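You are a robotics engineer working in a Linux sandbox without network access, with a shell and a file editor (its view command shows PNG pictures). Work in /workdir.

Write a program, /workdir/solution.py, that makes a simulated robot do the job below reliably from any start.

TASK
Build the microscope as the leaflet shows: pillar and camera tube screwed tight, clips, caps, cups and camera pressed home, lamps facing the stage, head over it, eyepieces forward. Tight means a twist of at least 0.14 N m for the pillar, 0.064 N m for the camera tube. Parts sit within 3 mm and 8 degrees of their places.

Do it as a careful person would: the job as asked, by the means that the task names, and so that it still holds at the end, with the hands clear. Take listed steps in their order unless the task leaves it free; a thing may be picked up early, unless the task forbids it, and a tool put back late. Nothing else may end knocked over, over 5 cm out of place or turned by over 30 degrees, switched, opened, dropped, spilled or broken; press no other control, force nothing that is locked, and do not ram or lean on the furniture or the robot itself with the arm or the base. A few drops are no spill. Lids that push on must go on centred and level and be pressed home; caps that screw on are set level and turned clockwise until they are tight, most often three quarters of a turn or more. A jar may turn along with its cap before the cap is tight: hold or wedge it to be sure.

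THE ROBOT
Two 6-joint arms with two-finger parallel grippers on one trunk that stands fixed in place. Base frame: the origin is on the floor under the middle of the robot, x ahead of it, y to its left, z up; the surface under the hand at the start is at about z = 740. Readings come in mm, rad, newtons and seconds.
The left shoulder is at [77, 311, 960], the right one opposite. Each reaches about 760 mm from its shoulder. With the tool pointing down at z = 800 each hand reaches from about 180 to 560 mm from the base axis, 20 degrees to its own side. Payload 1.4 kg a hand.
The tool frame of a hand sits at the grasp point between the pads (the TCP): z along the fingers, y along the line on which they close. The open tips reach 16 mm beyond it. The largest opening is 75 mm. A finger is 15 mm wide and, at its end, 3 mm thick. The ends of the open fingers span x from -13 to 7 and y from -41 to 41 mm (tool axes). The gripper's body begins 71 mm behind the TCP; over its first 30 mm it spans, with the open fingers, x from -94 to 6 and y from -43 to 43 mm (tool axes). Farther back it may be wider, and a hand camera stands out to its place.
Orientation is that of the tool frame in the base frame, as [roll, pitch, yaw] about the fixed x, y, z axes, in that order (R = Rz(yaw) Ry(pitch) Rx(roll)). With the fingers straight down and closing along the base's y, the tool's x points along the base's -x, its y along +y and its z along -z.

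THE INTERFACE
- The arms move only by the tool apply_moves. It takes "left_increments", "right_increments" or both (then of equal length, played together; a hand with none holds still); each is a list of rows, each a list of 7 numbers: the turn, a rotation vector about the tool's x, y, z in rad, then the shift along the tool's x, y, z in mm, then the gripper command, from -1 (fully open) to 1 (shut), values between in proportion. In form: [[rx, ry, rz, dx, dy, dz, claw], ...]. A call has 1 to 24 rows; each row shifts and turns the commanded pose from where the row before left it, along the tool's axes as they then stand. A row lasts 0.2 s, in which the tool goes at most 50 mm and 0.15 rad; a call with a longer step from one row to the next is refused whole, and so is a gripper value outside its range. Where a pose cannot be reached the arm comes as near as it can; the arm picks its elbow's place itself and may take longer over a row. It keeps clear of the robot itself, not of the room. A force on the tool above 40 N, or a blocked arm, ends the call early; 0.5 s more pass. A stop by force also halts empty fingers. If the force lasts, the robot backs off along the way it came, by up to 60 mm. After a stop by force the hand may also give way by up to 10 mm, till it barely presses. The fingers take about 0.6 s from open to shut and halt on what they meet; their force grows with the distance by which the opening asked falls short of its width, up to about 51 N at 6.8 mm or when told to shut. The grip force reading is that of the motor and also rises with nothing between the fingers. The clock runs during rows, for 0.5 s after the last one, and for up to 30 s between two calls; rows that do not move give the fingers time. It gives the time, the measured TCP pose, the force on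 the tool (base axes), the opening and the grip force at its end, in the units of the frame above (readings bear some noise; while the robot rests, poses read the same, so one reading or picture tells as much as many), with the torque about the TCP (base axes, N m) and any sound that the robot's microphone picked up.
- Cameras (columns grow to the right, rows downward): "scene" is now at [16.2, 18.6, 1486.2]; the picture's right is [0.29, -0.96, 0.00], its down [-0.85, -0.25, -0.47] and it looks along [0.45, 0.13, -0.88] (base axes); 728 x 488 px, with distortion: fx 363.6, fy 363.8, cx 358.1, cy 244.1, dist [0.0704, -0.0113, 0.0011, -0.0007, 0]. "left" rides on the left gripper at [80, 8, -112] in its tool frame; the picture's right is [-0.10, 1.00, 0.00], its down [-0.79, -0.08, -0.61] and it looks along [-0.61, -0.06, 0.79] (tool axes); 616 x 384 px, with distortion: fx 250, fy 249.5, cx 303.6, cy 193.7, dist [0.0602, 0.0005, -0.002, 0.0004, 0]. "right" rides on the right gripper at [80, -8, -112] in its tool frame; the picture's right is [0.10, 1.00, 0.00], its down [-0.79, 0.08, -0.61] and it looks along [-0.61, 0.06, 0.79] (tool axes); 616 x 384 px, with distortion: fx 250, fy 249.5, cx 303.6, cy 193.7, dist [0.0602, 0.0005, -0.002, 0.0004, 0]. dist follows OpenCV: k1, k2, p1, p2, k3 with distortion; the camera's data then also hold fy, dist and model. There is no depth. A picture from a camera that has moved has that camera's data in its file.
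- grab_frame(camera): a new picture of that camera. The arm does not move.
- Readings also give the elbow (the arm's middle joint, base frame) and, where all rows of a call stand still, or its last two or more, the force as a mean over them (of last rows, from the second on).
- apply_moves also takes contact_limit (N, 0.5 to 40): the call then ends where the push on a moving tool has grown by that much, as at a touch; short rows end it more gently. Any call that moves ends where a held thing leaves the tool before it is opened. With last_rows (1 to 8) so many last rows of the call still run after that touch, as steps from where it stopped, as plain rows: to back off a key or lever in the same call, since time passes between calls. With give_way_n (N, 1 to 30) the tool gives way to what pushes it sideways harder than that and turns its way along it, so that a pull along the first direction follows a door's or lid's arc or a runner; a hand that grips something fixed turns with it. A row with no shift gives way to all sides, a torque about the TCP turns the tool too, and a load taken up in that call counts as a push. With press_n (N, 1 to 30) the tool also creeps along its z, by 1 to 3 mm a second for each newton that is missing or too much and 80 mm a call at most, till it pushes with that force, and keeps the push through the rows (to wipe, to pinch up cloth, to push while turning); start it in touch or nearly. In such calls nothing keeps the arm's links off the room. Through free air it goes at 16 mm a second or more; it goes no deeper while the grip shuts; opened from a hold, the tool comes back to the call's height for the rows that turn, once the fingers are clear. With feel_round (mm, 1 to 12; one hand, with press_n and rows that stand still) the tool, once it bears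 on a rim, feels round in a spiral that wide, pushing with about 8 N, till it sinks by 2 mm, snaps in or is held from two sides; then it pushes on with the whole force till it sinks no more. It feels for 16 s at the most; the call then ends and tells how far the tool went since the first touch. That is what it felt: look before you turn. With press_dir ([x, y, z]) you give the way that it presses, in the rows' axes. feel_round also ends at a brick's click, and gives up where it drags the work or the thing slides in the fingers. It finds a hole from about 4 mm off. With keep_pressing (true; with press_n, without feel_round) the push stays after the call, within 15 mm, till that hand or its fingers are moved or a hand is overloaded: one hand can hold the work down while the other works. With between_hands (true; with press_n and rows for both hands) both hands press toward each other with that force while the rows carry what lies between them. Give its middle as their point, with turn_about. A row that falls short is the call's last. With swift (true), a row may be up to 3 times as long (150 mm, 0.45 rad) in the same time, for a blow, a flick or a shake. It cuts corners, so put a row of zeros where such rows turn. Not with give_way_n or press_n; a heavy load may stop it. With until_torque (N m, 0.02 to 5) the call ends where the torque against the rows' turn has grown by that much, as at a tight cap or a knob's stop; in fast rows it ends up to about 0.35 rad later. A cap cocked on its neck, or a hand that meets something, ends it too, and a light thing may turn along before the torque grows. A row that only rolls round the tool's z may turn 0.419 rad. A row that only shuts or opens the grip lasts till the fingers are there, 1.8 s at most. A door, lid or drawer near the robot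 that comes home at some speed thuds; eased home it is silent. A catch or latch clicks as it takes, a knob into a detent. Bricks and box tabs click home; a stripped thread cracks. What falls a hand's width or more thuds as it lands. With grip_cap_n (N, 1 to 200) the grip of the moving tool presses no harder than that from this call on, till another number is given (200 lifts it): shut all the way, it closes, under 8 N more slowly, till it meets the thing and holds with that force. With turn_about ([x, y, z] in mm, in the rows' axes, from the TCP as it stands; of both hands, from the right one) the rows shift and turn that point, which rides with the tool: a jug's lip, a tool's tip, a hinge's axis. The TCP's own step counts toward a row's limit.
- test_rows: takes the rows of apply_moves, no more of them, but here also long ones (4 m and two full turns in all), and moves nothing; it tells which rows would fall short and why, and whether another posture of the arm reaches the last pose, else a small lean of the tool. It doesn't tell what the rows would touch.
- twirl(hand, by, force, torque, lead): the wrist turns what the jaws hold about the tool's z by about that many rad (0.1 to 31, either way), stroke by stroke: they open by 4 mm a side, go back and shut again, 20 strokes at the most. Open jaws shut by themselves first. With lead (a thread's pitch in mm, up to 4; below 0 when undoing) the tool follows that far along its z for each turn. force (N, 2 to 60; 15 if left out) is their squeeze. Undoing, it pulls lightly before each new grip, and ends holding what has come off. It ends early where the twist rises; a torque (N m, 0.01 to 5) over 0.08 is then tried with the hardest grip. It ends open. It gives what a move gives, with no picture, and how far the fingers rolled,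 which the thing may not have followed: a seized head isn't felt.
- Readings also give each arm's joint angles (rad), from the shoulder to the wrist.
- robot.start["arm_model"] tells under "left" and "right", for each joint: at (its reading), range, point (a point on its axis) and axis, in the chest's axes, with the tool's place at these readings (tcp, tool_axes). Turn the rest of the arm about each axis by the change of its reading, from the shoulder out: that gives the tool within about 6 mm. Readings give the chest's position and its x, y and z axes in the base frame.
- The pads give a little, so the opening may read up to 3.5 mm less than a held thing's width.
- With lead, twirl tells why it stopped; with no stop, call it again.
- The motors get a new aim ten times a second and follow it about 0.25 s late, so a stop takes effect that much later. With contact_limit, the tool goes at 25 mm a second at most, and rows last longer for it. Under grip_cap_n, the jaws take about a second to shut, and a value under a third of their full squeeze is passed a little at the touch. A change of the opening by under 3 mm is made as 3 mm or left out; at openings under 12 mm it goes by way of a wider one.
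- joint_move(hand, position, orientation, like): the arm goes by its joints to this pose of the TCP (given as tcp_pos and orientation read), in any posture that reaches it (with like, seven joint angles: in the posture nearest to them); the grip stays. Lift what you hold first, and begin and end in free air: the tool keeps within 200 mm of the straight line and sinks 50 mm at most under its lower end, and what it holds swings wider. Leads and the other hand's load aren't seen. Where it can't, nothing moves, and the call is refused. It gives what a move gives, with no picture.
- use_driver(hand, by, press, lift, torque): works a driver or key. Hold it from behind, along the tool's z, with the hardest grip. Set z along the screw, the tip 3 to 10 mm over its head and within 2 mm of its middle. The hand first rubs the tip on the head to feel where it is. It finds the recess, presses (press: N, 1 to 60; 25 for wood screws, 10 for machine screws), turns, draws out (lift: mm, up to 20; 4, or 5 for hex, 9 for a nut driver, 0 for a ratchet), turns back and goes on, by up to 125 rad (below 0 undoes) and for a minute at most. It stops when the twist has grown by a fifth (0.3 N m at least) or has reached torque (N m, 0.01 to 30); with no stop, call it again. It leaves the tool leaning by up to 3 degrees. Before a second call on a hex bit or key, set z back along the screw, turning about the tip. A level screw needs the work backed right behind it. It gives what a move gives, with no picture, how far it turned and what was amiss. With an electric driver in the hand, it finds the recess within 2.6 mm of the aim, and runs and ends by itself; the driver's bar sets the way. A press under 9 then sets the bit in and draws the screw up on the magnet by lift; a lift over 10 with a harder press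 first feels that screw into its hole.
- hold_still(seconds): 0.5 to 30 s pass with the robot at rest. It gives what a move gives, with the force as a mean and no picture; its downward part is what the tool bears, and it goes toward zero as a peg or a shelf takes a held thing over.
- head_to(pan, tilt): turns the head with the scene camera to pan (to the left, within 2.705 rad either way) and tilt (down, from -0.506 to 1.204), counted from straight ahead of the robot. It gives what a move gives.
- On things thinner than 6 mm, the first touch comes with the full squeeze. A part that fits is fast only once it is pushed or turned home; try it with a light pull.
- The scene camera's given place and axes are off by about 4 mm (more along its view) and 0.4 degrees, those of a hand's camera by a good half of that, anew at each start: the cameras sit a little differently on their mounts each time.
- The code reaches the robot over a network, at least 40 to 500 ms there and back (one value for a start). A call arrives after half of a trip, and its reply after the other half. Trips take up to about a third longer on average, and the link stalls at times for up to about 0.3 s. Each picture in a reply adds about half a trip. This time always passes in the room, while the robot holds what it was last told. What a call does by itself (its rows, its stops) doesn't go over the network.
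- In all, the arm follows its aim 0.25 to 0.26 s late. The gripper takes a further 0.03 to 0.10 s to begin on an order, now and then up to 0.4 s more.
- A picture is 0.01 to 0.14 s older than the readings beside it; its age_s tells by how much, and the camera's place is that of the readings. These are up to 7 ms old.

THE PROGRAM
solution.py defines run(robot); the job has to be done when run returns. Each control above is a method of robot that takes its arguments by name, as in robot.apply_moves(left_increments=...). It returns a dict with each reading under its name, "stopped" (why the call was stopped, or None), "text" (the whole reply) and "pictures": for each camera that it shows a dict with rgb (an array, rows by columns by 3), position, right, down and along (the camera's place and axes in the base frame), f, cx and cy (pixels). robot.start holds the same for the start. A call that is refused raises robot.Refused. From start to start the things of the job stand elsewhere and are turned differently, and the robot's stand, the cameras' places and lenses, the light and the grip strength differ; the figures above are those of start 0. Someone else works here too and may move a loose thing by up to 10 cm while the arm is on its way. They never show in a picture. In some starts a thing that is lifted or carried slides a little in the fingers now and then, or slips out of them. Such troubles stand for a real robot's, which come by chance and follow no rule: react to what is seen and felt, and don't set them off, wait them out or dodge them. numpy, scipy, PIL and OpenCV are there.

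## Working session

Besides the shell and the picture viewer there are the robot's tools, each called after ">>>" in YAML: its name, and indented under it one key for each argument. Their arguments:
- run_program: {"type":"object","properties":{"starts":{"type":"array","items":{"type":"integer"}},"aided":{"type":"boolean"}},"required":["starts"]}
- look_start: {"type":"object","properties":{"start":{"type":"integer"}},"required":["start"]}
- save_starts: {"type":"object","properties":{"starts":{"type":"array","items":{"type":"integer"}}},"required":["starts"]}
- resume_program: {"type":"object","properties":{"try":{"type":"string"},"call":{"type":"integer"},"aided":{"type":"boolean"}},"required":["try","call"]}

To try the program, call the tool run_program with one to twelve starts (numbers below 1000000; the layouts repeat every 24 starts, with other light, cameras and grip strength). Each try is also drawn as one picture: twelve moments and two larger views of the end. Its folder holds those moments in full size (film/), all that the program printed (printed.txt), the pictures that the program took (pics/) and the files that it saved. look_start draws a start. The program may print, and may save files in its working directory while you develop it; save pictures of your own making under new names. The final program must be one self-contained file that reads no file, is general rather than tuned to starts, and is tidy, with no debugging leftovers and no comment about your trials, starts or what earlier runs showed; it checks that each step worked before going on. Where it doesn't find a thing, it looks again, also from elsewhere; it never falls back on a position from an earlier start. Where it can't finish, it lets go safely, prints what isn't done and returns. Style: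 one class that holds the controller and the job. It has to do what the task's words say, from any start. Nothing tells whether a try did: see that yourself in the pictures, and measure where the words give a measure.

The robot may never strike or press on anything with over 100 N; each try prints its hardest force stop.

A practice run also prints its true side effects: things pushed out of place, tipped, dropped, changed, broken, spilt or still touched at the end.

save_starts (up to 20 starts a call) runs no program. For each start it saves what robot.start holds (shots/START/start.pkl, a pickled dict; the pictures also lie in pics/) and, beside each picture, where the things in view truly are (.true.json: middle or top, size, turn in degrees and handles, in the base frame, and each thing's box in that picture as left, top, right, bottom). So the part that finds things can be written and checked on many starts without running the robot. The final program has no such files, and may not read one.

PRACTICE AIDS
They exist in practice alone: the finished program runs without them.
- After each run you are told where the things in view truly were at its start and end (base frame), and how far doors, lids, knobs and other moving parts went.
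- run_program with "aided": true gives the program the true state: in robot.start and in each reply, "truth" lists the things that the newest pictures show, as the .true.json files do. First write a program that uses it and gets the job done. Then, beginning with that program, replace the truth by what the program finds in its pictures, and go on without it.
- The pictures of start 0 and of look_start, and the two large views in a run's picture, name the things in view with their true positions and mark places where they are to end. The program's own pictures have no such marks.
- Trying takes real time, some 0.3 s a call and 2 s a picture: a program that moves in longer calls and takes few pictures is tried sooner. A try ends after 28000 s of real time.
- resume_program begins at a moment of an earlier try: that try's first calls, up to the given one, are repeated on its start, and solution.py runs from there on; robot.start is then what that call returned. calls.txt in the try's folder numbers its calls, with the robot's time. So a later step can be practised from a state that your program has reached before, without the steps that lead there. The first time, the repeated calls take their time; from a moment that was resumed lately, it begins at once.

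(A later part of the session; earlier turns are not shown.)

>>> run_program:
  starts: [216,217,218,219,220,221,222,223,225,229,232,233]

```text
start 216: the program ran to its end; ended at 4941 s after 2125 calls; force stops 0; side effects: none; picture: runs/049_start216/film.png
truly, at the start (base frame, mm): microscope base middle [455.0, 130.0, 760.0], turned -91.0 degrees; blue filter middle [314.0, 537.0, 755.0], turned -90.0 degrees; stage plate middle [314.0, 457.0, 756.0], turned -90.0 degrees; spot lamp middle [461.0, 597.0, 748.0], turned 132.0 degrees; spot lamp middle [235.0, 143.0, 748.0], turned -15.0 degrees; spacer sleeve middle [605.0, 297.0, 775.0], turned -25.0 degrees; focus arm middle [490.0, 437.0, 763.0], turned -2.0 degrees; microscope head middle [485.0, -49.0, 809.0], turned 69.0 degrees; eyepiece middle [302.0, 34.0, 763.0], turned 71.0 degrees; eyepiece middle [384.0, -10.0, 763.0], turned -113.0 degrees; stage clip middle [406.0, 409.0, 745.0], turned 124.0 degrees; stage clip middle [227.0, 595.0, 745.0], turned 94.0 degrees; pillar middle [528.0, -152.0, 824.0], turned -92.0 degrees; pillar cap middle [332.0, -241.0, 748.0], turned 20.0 degrees; camera tube middle [487.0, -306.0, 755.0], turned -148.0 degrees; microscope camera middle [364.0, -180.0, 758.0], turned 8.0 degrees
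truly, at the end (base frame, mm): microscope base middle [456.0, 130.0, 760.0], turned -91.0 degrees; stage plate middle [425.0, 130.0, 761.0], turned 144.0 degrees; spot lamp middle [466.0, 79.0, 787.0], turned -143.0 degrees; spot lamp middle [467.0, 181.0, 787.0], turned -40.0 degrees; spacer sleeve middle [531.0, 129.0, 805.0], turned -43.0 degrees; focus arm middle [472.0, 130.0, 862.0], turned -90.0 degrees; microscope head middle [406.0, 131.0, 884.0], turned -91.0 degrees; eyepiece middle [366.0, 160.0, 940.0], turned 130.0 degrees; eyepiece middle [365.0, 104.0, 941.0], turned -119.0 degrees; stage clip middle [450.0, 152.0, 765.0], turned -91.0 degrees; pillar middle [531.0, 129.0, 849.0], turned -98.0 degrees; pillar cap middle [530.0, 129.0, 929.0], turned 52.0 degrees; camera tube middle [433.0, 131.0, 937.0], turned -66.0 degrees; microscope camera middle [432.0, 131.0, 969.0], turned 88.0 degrees; eye cup middle [353.0, 160.0, 963.0], turned -170.0 degrees; eye cup middle [352.0, 104.0, 963.0], turned -135.0 degrees
Setback with the filter: the left arm stopped: stopped in row 12 (left hand): the held thing left the tool; the commanded pose is now the measured one.
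Setback with the clip: the left arm stopped: stopped in row 8 (left hand): the held thing left the tool; the commanded pose is now the measured one.
Setback with the clip: the clip is not in the grip.
Setback with the lamp: the left arm stopped: stopped in row 6 (left hand): the held thing left the tool; the commanded pose is now the measured one.
Setback with the lamp: the left arm stopped: stopped (left hand): the held thing left the tool; the commanded pose is now the measured one.
Setback with the lamp: no hand reaches the lamp and its seat.
Setback with the lamp: the lamp is not in the grip.
Setback with the lamp: the lamp is not found.
Setback with the lamp: the lamp is not found.
Setback with the cup: something is in the way of the cup.
The microscope is built.

start 217: the program ran to its end; ended at 3061 s after 1457 calls; force stops 0; side effects: none; picture: runs/049_start217/film.png
truly, at the start (base frame, mm): microscope base middle [477.0, 32.0, 760.0], turned -86.0 degrees; blue filter middle [314.0, 437.0, 755.0], turned -90.0 degrees; stage plate middle [314.0, 357.0, 756.0], turned -90.0 degrees; spot lamp middle [406.0, 303.0, 749.0], turned -136.0 degrees; spot lamp middle [218.0, 173.0, 748.0], turned -2.0 degrees; spacer sleeve middle [581.0, 160.0, 775.0], turned 168.0 degrees; focus arm middle [528.0, 301.0, 763.0], turned -126.0 degrees; microscope head middle [500.0, -168.0, 811.0], turned -90.0 degrees; eyepiece middle [292.0, -184.0, 763.0], turned 124.0 degrees; eyepiece middle [290.0, 53.0, 763.0], turned -174.0 degrees; stage clip middle [501.0, 416.0, 745.0], turned -33.0 degrees; stage clip middle [365.0, 263.0, 750.0], turned -153.0 degrees; pillar middle [519.0, -268.0, 824.0], turned -90.0 degrees; pillar cap middle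 [379.0, -165.0, 748.0], turned -174.0 degrees; camera tube middle [307.0, -98.0, 755.0], turned 133.0 degrees; microscope camera middle [370.0, -222.0, 758.0], turned 128.0 degrees
truly, at the end (base frame, mm): microscope base middle [478.0, 32.0, 760.0], turned -86.0 degrees; stage plate middle [448.0, 30.0, 761.0], turned 143.0 degrees; spot lamp middle [493.0, -18.0, 787.0], turned -138.0 degrees; spot lamp middle [485.0, 83.0, 787.0], turned -33.0 degrees; spacer sleeve middle [552.0, 38.0, 805.0], turned -178.0 degrees; focus arm middle [494.0, 34.0, 862.0], turned -86.0 degrees; microscope head middle [429.0, 28.0, 884.0], turned -85.0 degrees; eyepiece middle [390.0, -3.0, 941.0], turned 113.0 degrees; eyepiece middle [386.0, 53.0, 941.0], turned -180.0 degrees; stage clip middle [473.0, 9.0, 765.0], turned -85.0 degrees; stage clip middle [470.0, 54.0, 765.0], turned -87.0 degrees; pillar middle [552.0, 38.0, 849.0], turned -96.0 degrees; pillar cap middle [552.0, 38.0, 929.0], turned -142.0 degrees; camera tube middle [455.0, 31.0, 937.0], turned -88.0 degrees; microscope camera middle [455.0, 31.0, 969.0], turned -172.0 degrees; eye cup middle [373.0, 52.0, 963.0], turned -69.0 degrees
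Setback with the clip: the arm has been moved.
Setback with the clip: something is in the way of the clip.
The microscope is built.

start 218: the program ran to its end; ended at 3057 s after 1419 calls; force stops 0; side effects: none; picture: runs/049_start218/film.png
truly, at the start (base frame, mm): microscope base middle [466.0, -17.0, 760.0], turned -88.0 degrees; blue filter middle [320.0, 414.0, 755.0], turned -90.0 degrees; stage plate middle [321.0, 334.0, 756.0], turned -90.0 degrees; spot lamp middle [223.0, -128.0, 748.0], turned -19.0 degrees; spot lamp middle [309.0, -157.0, 748.0], turned 99.0 degrees; spacer sleeve middle [517.0, 431.0, 775.0], turned 87.0 degrees; focus arm middle [532.0, 207.0, 763.0], turned -79.0 degrees; microscope head middle [490.0, -205.0, 811.0], turned -90.0 degrees; eyepiece middle [604.0, -189.0, 763.0], turned -4.0 degrees; eyepiece middle [293.0, -393.0, 763.0], turned 63.0 degrees; stage clip middle [456.0, 127.0, 745.0], turned 54.0 degrees; stage clip middle [301.0, -40.0, 745.0], turned 16.0 degrees; pillar middle [509.0, -305.0, 824.0], turned -90.0 degrees; pillar cap middle [404.0, -330.0, 748.0], turned -79.0 degrees; camera tube middle [295.0, 98.0, 755.0], turned -19.0 degrees; microscope camera middle [483.0, -410.0, 758.0], turned 177.0 degrees
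truly, at the end (base frame, mm): microscope base middle [467.0, -17.0, 760.0], turned -88.0 degrees; stage plate middle [437.0, -18.0, 761.0], turned 167.0 degrees; spot lamp middle [476.0, 34.0, 787.0], turned -35.0 degrees; spacer sleeve middle [542.0, -14.0, 805.0], turned 24.0 degrees; focus arm middle [483.0, -15.0, 862.0], turned -89.0 degrees; microscope head middle [417.0, -17.0, 884.0], turned -88.0 degrees; eyepiece middle [377.0, -46.0, 941.0], turned 71.0 degrees; eyepiece middle [376.0, 10.0, 940.0], turned -112.0 degrees; stage clip middle [460.0, 5.0, 765.0], turned -87.0 degrees; pillar middle [542.0, -14.0, 849.0], turned -97.0 degrees; pillar cap middle [541.0, -14.0, 929.0], turned 4.0 degrees; camera tube middle [444.0, -16.0, 937.0], turned -81.0 degrees; microscope camera middle [443.0, -16.0, 969.0], turned -178.0 degrees; eye cup middle [364.0, -46.0, 963.0], turned -48.0 degrees; eye cup middle [362.0, 10.0, 963.0], turned -174.0 degrees
The microscope is built.

start 219: the program ran to its end; ended at 2978 s after 1569 calls; force stops 0; side effects: none; picture: runs/049_start219/film.png
truly, at the start (base frame, mm): microscope base middle [447.0, 43.0, 760.0], turned -95.0 degrees; blue filter middle [244.0, 420.0, 755.0], turned -90.0 degrees; stage plate middle [244.0, 340.0, 756.0], turned -90.0 degrees; spot lamp middle [389.0, 436.0, 748.0], turned -122.0 degrees; spot lamp middle [359.0, 533.0, 748.0], turned 126.0 degrees; spacer sleeve middle [400.0, 189.0, 775.0], turned -53.0 degrees; focus arm middle [563.0, 384.0, 763.0], turned 86.0 degrees; microscope head middle [496.0, -118.0, 807.0], turned -93.0 degrees; eyepiece middle [286.0, 103.0, 763.0], turned 55.0 degrees; eyepiece middle [338.0, -98.0, 763.0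], turned -156.0 degrees; stage clip middle [301.0, 441.0, 750.0], turned 96.0 degrees; stage clip middle [209.0, 43.0, 745.0], turned 143.0 degrees; pillar middle [459.0, -255.0, 824.0], turned -90.0 degrees; pillar cap middle [334.0, -265.0, 748.0], turned 80.0 degrees; camera tube middle [268.0, -235.0, 755.0], turned -104.0 degrees; microscope camera middle [293.0, -328.0, 758.0], turned 115.0 degrees
truly, at the end (base frame, mm): microscope base middle [448.0, 43.0, 760.0], turned -95.0 degrees; stage plate middle [418.0, 45.0, 761.0], turned 129.0 degrees; spot lamp middle [454.0, -9.0, 787.0], turned -147.0 degrees; spot lamp middle [464.0, 92.0, 787.0], turned -42.0 degrees; spacer sleeve middle [522.0, 36.0, 805.0], turned 4.0 degrees; focus arm middle [464.0, 42.0, 862.0], turned -96.0 degrees; microscope head middle [399.0, 47.0, 884.0], turned -94.0 degrees; eyepiece middle [356.0, 22.0, 940.0], turned 71.0 degrees; eyepiece middle [360.0, 78.0, 941.0], turned 146.0 degrees; stage clip middle [443.0, 65.0, 765.0], turned -94.0 degrees; pillar middle [522.0, 36.0, 849.0], turned -114.0 degrees; pillar cap middle [522.0, 36.0, 929.0], turned -155.0 degrees; camera tube middle [425.0, 45.0, 937.0], turned -99.0 degrees; microscope camera middle [425.0, 45.0, 969.0], turned -93.0 degrees; eye cup middle [343.0, 23.0, 963.0], turned -52.0 degrees; eye cup middle [347.0, 79.0, 963.0], turned -1.0 degrees
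Setback with the clip: something is in the way at the clip.
Setback with the lamp: the lamp is not in the grip.
Setback with the cap: the cap has been moved.
The microscope is built.

start 220: the program ran to its end; ended at 3627 s after 2024 calls; force stops 0; side effects: none; picture: runs/049_start220/film.png
truly, at the start (base frame, mm): microscope base middle [657.0, 16.0, 760.0], turned -176.0 degrees; blue filter middle [398.0, 396.0, 755.0], turned -84.0 degrees; stage plate middle [407.0, 317.0, 756.0], turned -84.0 degrees; spot lamp middle [500.0, 449.0, 749.0], turned -65.0 degrees; spot lamp middle [512.0, 384.0, 748.0], turned 21.0 degrees; spacer sleeve middle [571.0, 209.0, 775.0], turned 117.0 degrees; focus arm middle [593.0, 331.0, 763.0], turned -87.0 degrees; microscope head middle [450.0, -294.0, 802.0], turned -122.0 degrees; eyepiece middle [336.0, 31.0, 763.0], turned -178.0 degrees; eyepiece middle [529.0, -53.0, 763.0], turned 104.0 degrees; stage clip middle [347.0, 263.0, 749.0], turned -129.0 degrees; stage clip middle [459.0, 225.0, 750.0], turned 74.0 degrees; pillar middle [643.0, -321.0, 824.0], turned -90.0 degrees; pillar cap middle [457.0, -400.0, 748.0], turned 24.0 degrees; camera tube middle [404.0, 30.0, 755.0], turned 106.0 degrees; microscope camera middle [504.0, 8.0, 758.0], turned -5.0 degrees
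truly, at the end (base frame, mm): microscope base middle [657.0, 16.0, 760.0], turned -176.0 degrees; stage plate middle [655.0, 46.0, 761.0], turned -167.0 degrees; spot lamp middle [607.0, 1.0, 787.0], turned 133.0 degrees; spacer sleeve middle [663.0, -59.0, 805.0], turned 49.0 degrees; focus arm middle [658.0, -1.0, 862.0], turned -176.0 degrees; microscope head middle [653.0, 65.0, 884.0], turned -176.0 degrees; eyepiece middle [678.0, 108.0, 941.0], turned -114.0 degrees; eyepiece middle [622.0, 104.0, 941.0], turned 123.0 degrees; stage clip middle [679.0, 24.0, 765.0], turned -176.0 degrees; stage clip middle [635.0, 20.0, 765.0], turned -174.0 degrees; pillar middle [663.0, -59.0, 849.0], turned -96.0 degrees; pillar cap middle [663.0, -59.0, 929.0], turned 19.0 degrees; camera tube middle [655.0, 39.0, 937.0], turned -7.0 degrees; microscope camera middle [655.0, 39.0, 969.0], turned -175.0 degrees; eye cup middle [621.0, 117.0, 963.0], turned 26.0 degrees; eye cup middle [677.0, 121.0, 963.0], turned 160.0 degrees
Setback with the arm: the arm does not face the right way.
Setback with the camera: the left arm cannot reach.
Setback with the lamp: no hand can turn the lamp.
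Setback with the lamp: no hand can turn the lamp.
Setback with the lamp: no hand can turn the lamp.
Setback with the lamp: no hand can turn the lamp.
Setback with the lamp: no hand can turn the lamp.
Setback with the lamp: no hand can turn the lamp.
Setback with the lamp: no hand can turn the lamp.
Setback with the lamp: no hand can turn the lamp.
Setback with the lamp: no hand can turn the lamp.
Setback with the lamp: no hand can turn the lamp.
Setback with the lamp: no hand can turn the lamp.
Setback with the lamp: no hand can turn the lamp.
Setback with the lamp: no hand can turn the lamp.
Setback with the lamp: no hand can turn the lamp.
Setback with the lamp: no hand can turn the lamp.
Setback with the lamp: no hand can turn the lamp.
Setback with the lamp: no hand can turn the lamp.
Setback with the lamp: no hand can turn the lamp.
Setback with the lamp: no hand can turn the lamp.
Setback with the lamp: no hand can turn the lamp.
Setback with the lamp: no hand can turn the lamp.
Setback with the lamp: no hand can turn the lamp.
Setback with the lamp: no hand can turn the lamp.
Setback with the lamp: no hand can turn the lamp.
The microscope is built.

start 221: the program ran to its end; ended at 3175 s after 1780 calls; force stops 0; side effects: none; picture: runs/049_start221/film.png
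truly, at the start (base frame, mm): microscope base middle [593.0, 158.0, 760.0], turned -98.0 degrees; blue filter middle [415.0, 572.0, 755.0], turned -89.0 degrees; stage plate middle [416.0, 492.0, 756.0], turned -89.0 degrees; spot lamp middle [314.0, 307.0, 748.0], turned -37.0 degrees; spot lamp middle [331.0, 559.0, 752.0], turned -109.0 degrees; spacer sleeve middle [529.0, 535.0, 775.0], turned -31.0 degrees; focus arm middle [632.0, 386.0, 763.0], turned -157.0 degrees; microscope head middle [776.0, -157.0, 802.0], turned -112.0 degrees; eyepiece middle [455.0, -35.0, 763.0], turned 68.0 degrees; eyepiece middle [371.0, 213.0, 763.0], turned -146.0 degrees; stage clip middle [323.0, 425.0, 745.0], turned 118.0 degrees; stage clip middle [598.0, 529.0, 745.0], turned 52.0 degrees; pillar middle [639.0, -173.0, 824.0], turned -78.0 degrees; pillar cap middle [386.0, -204.0, 748.0], turned -63.0 degrees; camera tube middle [369.0, -142.0, 755.0], turned 7.0 degrees; microscope camera middle [544.0, -303.0, 758.0], turned 98.0 degrees
truly, at the end (base frame, mm): microscope base middle [594.0, 158.0, 760.0], turned -99.0 degrees; stage plate middle [564.0, 162.0, 761.0], turned -110.0 degrees; spot lamp middle [612.0, 206.0, 787.0], turned -47.0 degrees; spot lamp middle [597.0, 105.0, 787.0], turned -149.0 degrees; spacer sleeve middle [668.0, 146.0, 805.0], turned -115.0 degrees; focus arm middle [610.0, 155.0, 862.0], turned -98.0 degrees; microscope head middle [545.0, 164.0, 884.0], turned -98.0 degrees; eyepiece middle [501.0, 142.0, 941.0], turned 95.0 degrees; eyepiece middle [509.0, 197.0, 941.0], turned 140.0 degrees; stage clip middle [591.0, 180.0, 765.0], turned -98.0 degrees; stage clip middle [584.0, 137.0, 765.0], turned -99.0 degrees; pillar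 middle [668.0, 146.0, 849.0], turned -66.0 degrees; pillar cap middle [668.0, 146.0, 929.0], turned -38.0 degrees; camera tube middle [571.0, 160.0, 937.0], turned -105.0 degrees; microscope camera middle [571.0, 160.0, 969.0], turned -10.0 degrees; eye cup middle [487.0, 144.0, 963.0], turned -162.0 degrees
Setback with the pillar: the pillar has been moved.
Setback with the camera: the right arm stopped: stopped in row 8 (right hand): the held thing left the tool; the commanded pose is now the measured one.
Setback with the camera: the left arm stopped: stopped in row 8 (left hand): the held thing left the tool; the commanded pose is now the measured one.
Setback with the camera: the camera has not snapped in.
Setback with the camera: the camera does not sit in its place.
The microscope is built.

start 222: the program ran to its end; ended at 3742 s after 1700 calls; force stops 0; side effects: none; picture: runs/049_start222/film.png
truly, at the start (base frame, mm): microscope base middle [530.0, 35.0, 760.0], turned -87.0 degrees; blue filter middle [351.0, 465.0, 755.0], turned -89.0 degrees; stage plate middle [352.0, 385.0, 756.0], turned -89.0 degrees; spot lamp middle [292.0, 359.0, 753.0], turned -35.0 degrees; spot lamp middle [391.0, 325.0, 753.0], turned 31.0 degrees; spacer sleeve middle [491.0, 430.0, 775.0], turned -63.0 degrees; focus arm middle [595.0, 259.0, 763.0], turned -19.0 degrees; microscope head middle [738.0, -299.0, 772.0], turned 82.0 degrees; eyepiece middle [298.0, 131.0, 763.0], turned 10.0 degrees; eyepiece middle [375.0, 106.0, 763.0], turned 137.0 degrees; stage clip middle [314.0, 22.0, 745.0], turned 131.0 degrees; stage clip middle [394.0, 471.0, 750.0], turned 9.0 degrees; pillar middle [566.0, -295.0, 824.0], turned -99.0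 degrees; pillar cap middle [454.0, -111.0, 748.0], turned 34.0 degrees; camera tube middle [374.0, -318.0, 755.0], turned 108.0 degrees; microscope camera middle [351.0, -109.0, 758.0], turned 165.0 degrees
truly, at the end (base frame, mm): microscope base middle [531.0, 35.0, 760.0], turned -87.0 degrees; stage plate middle [501.0, 33.0, 761.0], turned 176.0 degrees; spot lamp middle [539.0, 86.0, 787.0], turned -34.0 degrees; spot lamp middle [545.0, -15.0, 787.0], turned -140.0 degrees; spacer sleeve middle [605.0, 39.0, 805.0], turned -151.0 degrees; focus arm middle [547.0, 36.0, 862.0], turned -87.0 degrees; microscope head middle [481.0, 33.0, 884.0], turned -86.0 degrees; eyepiece middle [439.0, 58.0, 941.0], turned 7.0 degrees; eyepiece middle [443.0, 3.0, 941.0], turned 176.0 degrees; stage clip middle [523.0, 56.0, 764.0], turned -87.0 degrees; pillar middle [605.0, 39.0, 849.0], turned -97.0 degrees; pillar cap middle [605.0, 39.0, 929.0], turned 56.0 degrees; camera tube middle [508.0, 35.0, 937.0], turned -85.0 degrees; microscope camera middle [507.0, 35.0, 969.0], turned 98.0 degrees; eye cup middle [425.0, 57.0, 963.0], turned 103.0 degrees; eye cup middle [429.0, 2.0, 963.0], turned 139.0 degrees
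The microscope is built.

start 223: the program ran to its end; ended at 3355 s after 1892 calls; force stops 0; side effects: none; picture: runs/049_start223/film.png
truly, at the start (base frame, mm): microscope base middle [488.0, -11.0, 760.0], turned -92.0 degrees; blue filter middle [364.0, 387.0, 755.0], turned -90.0 degrees; stage plate middle [364.0, 307.0, 756.0], turned -90.0 degrees; spot lamp middle [287.0, 174.0, 751.0], turned 68.0 degrees; spot lamp middle [318.0, 113.0, 748.0], turned 97.0 degrees; spacer sleeve middle [312.0, 472.0, 775.0], turned 138.0 degrees; focus arm middle [605.0, 235.0, 763.0], turned 44.0 degrees; microscope head middle [637.0, -248.0, 772.0], turned 27.0 degrees; eyepiece middle [534.0, 118.0, 763.0], turned 149.0 degrees; eyepiece middle [336.0, -474.0, 763.0], turned -11.0 degrees; stage clip middle [338.0, 236.0, 750.0], turned 33.0 degrees; stage clip middle [270.0, 289.0, 745.0], turned 92.0 degrees; pillar middle [547.0, -322.0, 824.0], turned -91.0 degrees; pillar cap middle [301.0, -248.0, 748.0], turned -12.0 degrees; camera tube middle [400.0, -183.0, 755.0], turned -161.0 degrees; microscope camera middle [348.0, -384.0, 758.0], turned -133.0 degrees
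truly, at the end (base frame, mm): microscope base middle [489.0, -11.0, 760.0], turned -92.0 degrees; stage plate middle [459.0, -9.0, 761.0], turned 178.0 degrees; spot lamp middle [498.0, -63.0, 787.0], turned -143.0 degrees; spot lamp middle [502.0, 39.0, 787.0], turned -40.0 degrees; spacer sleeve middle [563.0, -14.0, 805.0], turned 25.0 degrees; focus arm middle [505.0, -11.0, 862.0], turned -93.0 degrees; microscope head middle [440.0, -9.0, 884.0], turned -92.0 degrees; eyepiece middle [398.0, -35.0, 941.0], turned -169.0 degrees; eyepiece middle [400.0, 21.0, 940.0], turned 144.0 degrees; stage clip middle [483.0, 12.0, 765.0], turned -94.0 degrees; pillar middle [563.0, -14.0, 849.0], turned -28.0 degrees; pillar cap middle [563.0, -14.0, 929.0], turned -44.0 degrees; camera tube middle [466.0, -10.0, 937.0], turned -83.0 degrees; microscope camera middle [466.0, -10.0, 969.0], turned -180.0 degrees; eye cup middle [387.0, 22.0, 963.0], turned 53.0 degrees; eye cup middle [385.0, -34.0, 963.0], turned -119.0 degrees
Setback with the clip: the clip could not be laid down flat.
Setback with the arm: something is in the way at the arm.
The microscope is built.

start 225: the program ran to its end; ended at 3167 s after 1570 calls; force stops 0; side effects: none; picture: runs/049_start225/film.png
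truly, at the start (base frame, mm): microscope base middle [464.0, 89.0, 760.0], turned -86.0 degrees; blue filter middle [319.0, 490.0, 755.0], turned -92.0 degrees; stage plate middle [317.0, 410.0, 756.0], turned -92.0 degrees; spot lamp middle [586.0, 228.0, 748.0], turned -65.0 degrees; spot lamp middle [258.0, 173.0, 748.0], turned 60.0 degrees; spacer sleeve middle [459.0, 458.0, 775.0], turned 15.0 degrees; focus arm middle [554.0, 368.0, 763.0], turned 0.0 degrees; microscope head middle [261.0, 17.0, 802.0], turned -108.0 degrees; eyepiece middle [219.0, 115.0, 763.0], turned 124.0 degrees; eyepiece middle [295.0, -83.0, 763.0], turned -111.0 degrees; stage clip middle [383.0, 403.0, 749.0], turned 9.0 degrees; stage clip middle [660.0, 492.0, 745.0], turned 62.0 degrees; pillar middle [515.0, -207.0, 824.0], turned -95.0 degrees; pillar cap middle [373.0, -359.0, 748.0], turned -22.0 degrees; camera tube middle [357.0, -204.0, 755.0], turned 55.0 degrees; microscope camera middle [372.0, -143.0, 758.0], turned 86.0 degrees
truly, at the end (base frame, mm): microscope base middle [465.0, 89.0, 760.0], turned -86.0 degrees; stage plate middle [435.0, 86.0, 761.0], turned -72.0 degrees; spot lamp middle [480.0, 39.0, 787.0], turned -137.0 degrees; spot lamp middle [472.0, 140.0, 787.0], turned -33.0 degrees; spacer sleeve middle [540.0, 94.0, 805.0], turned -67.0 degrees; focus arm middle [481.0, 91.0, 862.0], turned -87.0 degrees; microscope head middle [415.0, 86.0, 884.0], turned -85.0 degrees; eyepiece middle [377.0, 55.0, 940.0], turned 50.0 degrees; eyepiece middle [372.0, 111.0, 940.0], turned -112.0 degrees; stage clip middle [457.0, 111.0, 765.0], turned -90.0 degrees; stage clip middle [460.0, 68.0, 765.0], turned -91.0 degrees; pillar middle [539.0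, 94.0, 849.0], turned -111.0 degrees; pillar cap middle [539.0, 94.0, 929.0], turned 79.0 degrees; camera tube middle [441.0, 89.0, 937.0], turned -91.0 degrees; microscope camera middle [441.0, 89.0, 969.0], turned 93.0 degrees; eye cup middle [358.0, 110.0, 963.0], turned 173.0 degrees
Setback with the cup: something is in the way at the cup.
The microscope is built.

start 229: the program ran to its end; ended at 3703 s after 1825 calls; force stops 1, the hardest at 40 N; side effects: none; picture: runs/049_start229/film.png
truly, at the start (base frame, mm): microscope base middle [598.0, 166.0, 760.0], turned 12.0 degrees; blue filter middle [349.0, 499.0, 755.0], turned -88.0 degrees; stage plate middle [351.0, 419.0, 756.0], turned -88.0 degrees; spot lamp middle [433.0, 241.0, 748.0], turned -178.0 degrees; spot lamp middle [286.0, 164.0, 748.0], turned 154.0 degrees; spacer sleeve middle [578.0, 573.0, 775.0], turned -99.0 degrees; focus arm middle [602.0, 453.0, 763.0], turned 100.0 degrees; microscope head middle [474.0, -204.0, 802.0], turned 89.0 degrees; eyepiece middle [329.0, -68.0, 763.0], turned 86.0 degrees; eyepiece middle [432.0, 120.0, 763.0], turned 26.0 degrees; stage clip middle [471.0, 362.0, 745.0], turned 141.0 degrees; stage clip middle [464.0, 565.0, 745.0], turned -137.0 degrees; pillar middle [559.0, -155.0, 824.0], turned -90.0 degrees; pillar cap middle [375.0, 89.0, 748.0], turned 124.0 degrees; camera tube middle [625.0, -230.0, 755.0], turned 175.0 degrees; microscope camera middle [731.0, -164.0, 758.0], turned 161.0 degrees
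truly, at the end (base frame, mm): microscope base middle [598.0, 166.0, 760.0], turned 12.0 degrees; stage plate middle [605.0, 136.0, 761.0], turned -68.0 degrees; spot lamp middle [645.0, 188.0, 787.0], turned -44.0 degrees; spot lamp middle [546.0, 166.0, 787.0], turned 64.0 degrees; spacer sleeve middle [583.0, 239.0, 805.0], turned -136.0 degrees; focus arm middle [597.0, 182.0, 862.0], turned 13.0 degrees; microscope head middle [610.0, 118.0, 884.0], turned 13.0 degrees; eyepiece middle [592.0, 72.0, 940.0], turned 21.0 degrees; eyepiece middle [646.0, 84.0, 941.0], turned 27.0 degrees; stage clip middle [578.0, 155.0, 765.0], turned 12.0 degrees; stage clip middle [621.0, 164.0, 765.0], turned 12.0 degrees; pillar middle [583.0, 239.0, 849.0], turned -61.0 degrees; pillar cap middle [583.0, 239.0, 929.0], turned 106.0 degrees; camera tube middle [604.0, 144.0, 937.0], turned 143.0 degrees; microscope camera middle [604.0, 143.0, 969.0], turned -168.0 degrees; eye cup middle [649.0, 71.0, 963.0], turned 156.0 degrees
Setback with the pillar: the pillar does not get tight.
Setback with the pillar: the pillar does not get tight.
Setback with the pillar: the pillar does not get tight.
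Setback with the pillar: the pillar does not get tight.
Setback with the pillar: the pillar does not get tight.
Setback with the pillar: the pillar does not get tight.
Setback with the tube: the right arm stopped: stopped in row 2 (right hand): the force on the tool passed its limit at 40 N (the readings are from after the stop); the commanded pose is now the measured one.
Setback with the lamp: no hand can turn the lamp.
Setback with the lamp: no hand can turn the lamp.
Setback with the lamp: no hand can turn the lamp.
Setback with the lamp: no hand can turn the lamp.
Setback with the lamp: no hand can turn the lamp.
Setback with the lamp: no hand can turn the lamp.
Setback with the lamp: no hand can turn the lamp.
Setback with the lamp: no hand can turn the lamp.
Setback with the lamp: no hand can turn the lamp.
Setback with the lamp: no hand can turn the lamp.
Setback with the lamp: no hand can turn the lamp.
Setback with the lamp: no hand can turn the lamp.
Setback with the lamp: no hand can turn the lamp.
Setback with the lamp: no hand can turn the lamp.
Setback with the lamp: no hand can turn the lamp.
Setback with the lamp: no hand can turn the lamp.
Setback with the lamp: no hand can turn the lamp.
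Setback with the lamp: no hand can turn the lamp.
Setback with the lamp: no hand can turn the lamp.
Setback with the lamp: no hand can turn the lamp.
Setback with the lamp: no hand can turn the lamp.
Setback with the lamp: no hand can turn the lamp.
Setback with the lamp: no hand can turn the lamp.
Setback with the lamp: no hand can turn the lamp.
The microscope is built.

start 232: the program ran to its end; ended at 3823 s after 2051 calls; force stops 0; side effects: none; picture: runs/049_start232/film.png
truly, at the start (base frame, mm): microscope base middle [539.0, 66.0, 760.0], turned -86.0 degrees; blue filter middle [454.0, 473.0, 755.0], turned -92.0 degrees; stage plate middle [450.0, 393.0, 756.0], turned -92.0 degrees; spot lamp middle [507.0, 503.0, 751.0], turned -123.0 degrees; spot lamp middle [610.0, 516.0, 748.0], turned 167.0 degrees; spacer sleeve middle [614.0, 459.0, 775.0], turned -40.0 degrees; focus arm middle [627.0, 220.0, 763.0], turned -93.0 degrees; microscope head middle [745.0, -190.0, 782.0], turned -136.0 degrees; eyepiece middle [418.0, -112.0, 763.0], turned -21.0 degrees; eyepiece middle [516.0, -378.0, 763.0], turned -91.0 degrees; stage clip middle [421.0, 323.0, 750.0], turned -121.0 degrees; stage clip middle [444.0, 513.0, 748.0], turned 53.0 degrees; pillar middle [629.0, -249.0, 824.0], turned -91.0 degrees; pillar cap middle [516.0, -433.0, 748.0], turned 121.0 degrees; camera tube middle [369.0, -248.0, 755.0], turned -172.0 degrees; microscope camera middle [374.0, -9.0, 758.0], turned 10.0 degrees
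truly, at the end (base frame, mm): microscope base middle [539.0, 66.0, 760.0], turned -86.0 degrees; stage plate middle [509.0, 64.0, 761.0], turned -175.0 degrees; spot lamp middle [547.0, 117.0, 787.0], turned -34.0 degrees; spot lamp middle [555.0, 17.0, 787.0], turned -139.0 degrees; spacer sleeve middle [614.0, 72.0, 805.0], turned -36.0 degrees; focus arm middle [556.0, 68.0, 862.0], turned -87.0 degrees; microscope head middle [491.0, 64.0, 884.0], turned -85.0 degrees; eyepiece middle [448.0, 89.0, 941.0], turned 30.0 degrees; eyepiece middle [452.0, 33.0, 940.0], turned 8.0 degrees; stage clip middle [532.0, 88.0, 765.0], turned -87.0 degrees; stage clip middle [535.0, 44.0, 765.0], turned -85.0 degrees; pillar cap middle [614.0, 71.0, 929.0], turned -117.0 degrees; camera tube middle [517.0, 66.0, 937.0], turned -104.0 degrees; microscope camera middle [516.0, 66.0, 969.0], turned 3.0 degrees; eye cup middle [434.0, 87.0, 963.0], turned 46.0 degrees; eye cup middle [439.0, 31.0, 963.0], turned -67.0 degrees
Setback with the clip: the clip is not in the grip.
Setback with the clip: something is in the way at the clip.
Setback with the clip: the left arm stopped: stopped in row 3 (left hand): the held thing left the tool; the commanded pose is now the measured one.
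Setback with the clip: the clip has been moved.
Setback with the arm: the arm has been moved.
The microscope is built.

start 233: the program ran to its end; ended at 3218 s after 1730 calls; force stops 0; side effects: none; picture: runs/049_start233/film.png
truly, at the start (base frame, mm): microscope base middle [498.0, 157.0, 760.0], turned -90.0 degrees; blue filter middle [372.0, 527.0, 755.0], turned -87.0 degrees; stage plate middle [376.0, 447.0, 756.0], turned -87.0 degrees; spot lamp middle [392.0, 299.0, 753.0], turned 178.0 degrees; spot lamp middle [340.0, 616.0, 748.0], turned -57.0 degrees; spacer sleeve middle [541.0, 570.0, 775.0], turned -96.0 degrees; focus arm middle [629.0, 364.0, 763.0], turned 166.0 degrees; microscope head middle [409.0, -6.0, 802.0], turned 74.0 degrees; eyepiece middle [401.0, -184.0, 763.0], turned -155.0 degrees; eyepiece middle [346.0, -232.0, 763.0], turned 32.0 degrees; stage clip middle [623.0, 607.0, 745.0], turned 17.0 degrees; stage clip middle [335.0, 167.0, 745.0], turned 49.0 degrees; pillar middle [558.0, -135.0, 824.0], turned -89.0 degrees; pillar cap middle [684.0, -165.0, 748.0], turned -152.0 degrees; camera tube middle [380.0, -121.0, 755.0], turned 16.0 degrees; microscope camera middle [536.0, -236.0, 758.0], turned 23.0 degrees
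truly, at the end (base frame, mm): microscope base middle [498.0, 157.0, 760.0], turned -90.0 degrees; stage plate middle [468.0, 157.0, 761.0], turned 180.0 degrees; spot lamp middle [509.0, 208.0, 787.0], turned -39.0 degrees; spot lamp middle [509.0, 106.0, 787.0], turned -141.0 degrees; spacer sleeve middle [573.0, 157.0, 805.0], turned -137.0 degrees; focus arm middle [514.0, 158.0, 862.0], turned -91.0 degrees; microscope head middle [449.0, 158.0, 884.0], turned -90.0 degrees; eyepiece middle [408.0, 130.0, 940.0], turned 0.0 degrees; eyepiece middle [408.0, 186.0, 941.0], turned 128.0 degrees; stage clip middle [491.0, 135.0, 765.0], turned -90.0 degrees; stage clip middle [491.0, 179.0, 765.0], turned -89.0 degrees; pillar middle [573.0, 157.0, 849.0], turned -42.0 degrees; pillar cap middle [572.0, 157.0, 929.0], turned -77.0 degrees; camera tube middle [475.0, 158.0, 937.0], turned 52.0 degrees; microscope camera middle [475.0, 158.0, 969.0], turned 95.0 degrees; eye cup middle [395.0, 130.0, 963.0], turned 19.0 degrees
Setback with the clip: no hand reaches the clip and its seat.
Setback with the clip: the head has been moved.
Setback with the clip: the tube has been moved.
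Setback with the pillar: the pillar does not get tight.
The microscope is built.
```

```bash
cd /workdir/dev; python story.py 049 | cut -c1-900; echo; for s in 229 233; do echo == $s; awk '/== DONE lamp/{c++} c>=2 && !d {print} /== (DONE|FAILED) pillar/{d=1}' ../runs/049_start$s/log.txt | grep -E "twist|stroke|TROUBLE|confirm|SOUND|STOP|==" | cut -c1-130; done
```

```text
049_start216 filt:155 {92 left arm stopped: stopped in row 12 (left hand): held thing left tool} plat:87 clip:118 clip:185 {376 left arm stopped: stopped in row 8 (left hand): held thing left tool; 417 clip is not in grip; 535 POP} lamp:61 lamp:591 {624 left arm stopped: stopped in row 6 (left hand): held thing left tool; 646 (lamp LOST); 710 left arm stopped: stopped (left hand): held thing left tool; 768 no hand reaches lamp and its seat; 820 (lamp LOST); 870 (lamp LOST); 941 lamp is not in grip; 994 (lamp LOST); 994 lamp is not found; 1043 (lamp LOST); 1043 lamp is not found} pill:122 slee:33 arm:47 cap:47 head:40 tube:194 head:64 came:43 eyep:38 eyep:41 cup:43 cup:123 {1978 something is in way of cup} head:33 lamp:25 lamp:20 
049_start217 filt:155 plat:76 clip:163 {239 arm has been moved; 296 something is in way of clip} clip:106 lamp:66 lamp:77 pill:132 slee:35 arm:40 cap:37 head:45 tube:144 head:24 came:41 eyep:39 eyep:39 cup:44 cup:47 head:57 lamp:24 lamp:18 head:34 
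049_start218 filt:153 plat:61 clip:77 clip:118 lamp:76 lamp:106 pill:135 slee:39 arm:42 cap:50 head:49 tube:131 head:48 came:38 eyep:37 eyep:54 cup:39 cup:46 head:30 lamp:20 lamp:24 head:29 
049_start219 filt:150 plat:74 clip:86 clip:131 {335 something is in way at clip} lamp:60 lamp:184 {614 lamp is not in grip} pill:155 slee:37 arm:92 cap:62 {977 cap has been moved} head:43 tube:122 head:18 came:39 eyep:44 eyep:37 cup:48 cup:42 head:56 lamp:21 lamp:19 head:35 
049_start220 filt:157 plat:90 clip:165 {366 POP; 370 POP; 396 POP} clip:127 lamp:148 lamp:153 pill:166 slee:35 arm:251 {1252 arm does not face right way} cap:42 head:78 tube:149 head:18 came:116 {1602 left arm cannot reach} eyep:39 eyep:43 cup:55 cup:82 head:35 FAILED lamp:2 {1949 no hand can turn lamp x8} lamp:24 FAILED lamp:16 {1989 no hand can turn lamp x8} lamp:17 FAILED lamp:16 {2022 no hand can turn lamp x8} 
049_start221 filt:121 plat:97 clip:122 clip:108 lamp:38 lamp:70 pill:172 {560 pillar has been moved} slee:39 arm:51 cap:39 head:114 tube:173 head:46 came:305 {1209 right arm stopped: stopped in row 8 (right hand): held thing left tool; 1279 left arm stopped: stopped in row 8 (left hand): held thing left tool; 1369 camera has not snapped in; 1391 THUD; 1396 camera does not sit in its place} eyep:40 eyep:37 cup:48 cup:41 head:55 lamp:27 lamp:24 
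049_start222 filt:165 plat:99 clip:87 {348 POP} clip:186 lamp:74 lamp:93 pill:180 slee:36 arm:45 cap:46 head:132 tube:148 head:65 came:49 eyep:39 eyep:37 cup:41 cup:48 head:36 lamp:20 lamp:23 head:36 
049_start223 filt:129 plat:108 clip:170 clip:126 {439 clip could not be laid down flat} lamp:65 lamp:106 pill:141 slee:43 arm:131 {936 something is in way at arm} cap:43 head:143 tube:159 head:49 came:51 eyep:43 eyep:144 cup:41 cup:51 head:52 lamp:19 lamp:27 head:36 
049_start225 filt:129 plat:93 clip:116 clip:137 lamp:77 lamp:97 pill:137 slee:38 arm:43 cap:39 head:87 tube:154 head:21 came:37 eyep:49 eyep:65 cup:45 cup:64 {1380 something is in way at cup} head:36 lamp:18 lamp:19 head:32 lamp:33 
049_start229 filt:169 plat:89 clip:160 clip:150 {556 POP} lamp:78 lamp:60 pill:293 {886 pillar does not get tight x6} slee:40 arm:42 cap:50 head:93 tube:188 {1249 right arm stopped: stopped in row 2 (right hand): force on tool passed} head:46 came:89 eyep:38 eyep:51 cup:64 cup:45 head:32 FAILED lamp:2 {1777 no hand can turn lamp x8} lamp:29 FAILED lamp:3 {1808 no hand can turn lamp x8} FAILED lamp:14 {1823 no hand can turn lamp x8} 
049_start232 filt:154 plat:88 clip:98 clip:437 {362 clip is not in grip; 405 something is in way at clip; 473 left arm stopped: stopped in row 3 (left hand): held thing left tool; 498 (clip LOST); 554 clip has been moved} lamp:91 lamp:140 pill:149 slee:39 arm:60 {1201 arm has been moved} cap:72 head:201 tube:162 head:42 came:46 eyep:46 eyep:35 cup:42 cup:52 head:35 lamp:23 lamp:25 
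049_start233 filt:139 plat:74 clip:119 clip:204 {355 no hand reaches clip and its seat; 411 head has been moved; 428 tube has been moved} lamp:86 lamp:107 pill:222 {933 pillar does not get tight} slee:34 arm:73 cap:72 head:104 tube:161 head:19 came:46 eyep:42 eyep:44 cup:41 cup:51 head:35 lamp:25 lamp:18 

== 229
706 == DONE lamp 
706 == SAVED lamp clock 1417 cpu 146 real 1704
737 confirm pillar 0.78 [ 0.  -0.   6.4] tilt 0.08 yaw 0.00
737 stroke pillar left [-200.    0.] 0.63 52.45 [  0.   0. 100.]
752 twist (0.06 0.05) 0.35 
763 twist (0.08 0.04) 0.70 
769 twist (0.06 0.06) 1.05 
776 twist (0.05 0.04) 1.40 
783 twist (0.10 0.07) 1.75 
789 twist (0.06 0.07) 2.10 
799 twist (0.04 0.04) 2.45 
806 twist (0.06 0.08) 2.80 
812 twist (0.09 0.06) 3.15 
818 twist (0.10 0.07) 3.50 
824 twist (0.06 0.03) 3.85 
830 twist (0.28 0.05) 4.20 
839 twist (0.14 0.09) 4.55 
846 twist (0.14 0.09) 4.90 
854 twist (0.18 0.14) 5.25 
862 twist (0.19 0.13) 5.60 
869 twist (0.18 0.11) 5.95 
875 twist (0.13 0.13) 6.30 
883 twist (0.21 0.14) 6.65 
886 confirm pillar 0.70 [-0.3  0.2  0.3] tilt 0.10 yaw 0.00
886 TROUBLE the pillar does not get tight
890 stroke pillar left [-200.    0.] 0.67 52.49 [ 0.  0. 70.]
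905 twist (0.22 0.18) 7.02 
907 confirm pillar 0.65 [-0.4  0.1  0. ] tilt 0.26 yaw 0.00
907 TROUBLE the pillar does not get tight
910 stroke pillar left [-200.    0.] 0.59 45.15 [  0.   0. 130.]
923 twist (0.22 0.18) 7.35 
925 confirm pillar 0.72 [-0.3  0.   1.3] tilt 0.21 yaw 0.00
925 TROUBLE the pillar does not get tight
927 stroke pillar left [-200.    0.] 0.48 37.64 [  0.   0. 100.]
940 twist (0.22 0.17) 7.61 
942 confirm pillar 0.66 [-0.4  0.2  0.8] tilt 0.15 yaw 0.00
942 TROUBLE the pillar does not get tight
945 stroke pillar left [-200.    0.] 0.56 75.08 [  0.   0. 100.]
960 twist (0.07 0.14) 7.92 
962 confirm pillar 0.72 [-0.5 -0.   1.4] tilt 0.48 yaw 0.00
962 TROUBLE the pillar does not get tight
966 stroke pillar left [-200.    0.] 0.63 82.87 [  0.   0. 130.]
979 twist (0.13 0.11) 8.27 
981 confirm pillar 0.71 [-0.5 -0.2  1.4] tilt 0.25 yaw 0.00
981 TROUBLE the pillar does not get tight
983 stroke pillar left [-200.    0.] 0.44 52.52 [ 0.  0. 70.]
997 twist (0.23 0.19) 8.52 
999 confirm pillar 0.66 [-0.4  0.  -0.2] tilt 0.22 yaw 0.00
999 == DONE pillar 
== 233
729 == DONE lamp 
729 == SAVED lamp clock 1417 cpu 248 real 1840
765 confirm pillar 0.74 [0.1 0.1 5.3] tilt 0.16 yaw 0.00
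765 stroke pillar left [-200.    0.] 0.59 52.38 [  0.  -0. 100.]
779 twist (0.08 -0.00) 0.33 
785 twist (0.10 0.05) 0.66 
791 twist (0.02 0.08) 0.99 
799 twist (0.05 0.05) 1.32 
805 twist (0.06 0.04) 1.65 
812 twist (0.01 0.03) 1.98 
819 twist (0.04 0.06) 2.30 
827 twist (0.04 0.04) 2.63 
833 twist (0.10 0.05) 2.96 
839 twist (0.01 0.09) 3.29 
848 twist (0.02 0.09) 3.62 
857 twist (0.04 0.06) 3.95 
866 twist (0.19 0.18) 4.28 
875 twist (0.24 0.10) 4.61 
884 twist (0.15 0.16) 4.94 
893 twist (0.18 0.19) 5.27 
902 twist (0.14 0.18) 5.60 
911 twist (0.17 0.16) 5.93 
921 twist (0.10 0.18) 6.26 
931 twist (0.15 0.19) 6.58 
933 confirm pillar 0.73 [0.2 0.  1.2] tilt 0.26 yaw 0.00
933 TROUBLE the pillar does not get tight
936 stroke pillar left [-200.    0.] 0.63 52.63 [ 0. -0. 70.]
949 twist (0.24 0.19) 6.93 
951 confirm pillar 0.69 [ 0.1 -0.2 -0. ] tilt 0.15 yaw 0.00
951 == DONE pillar 
```

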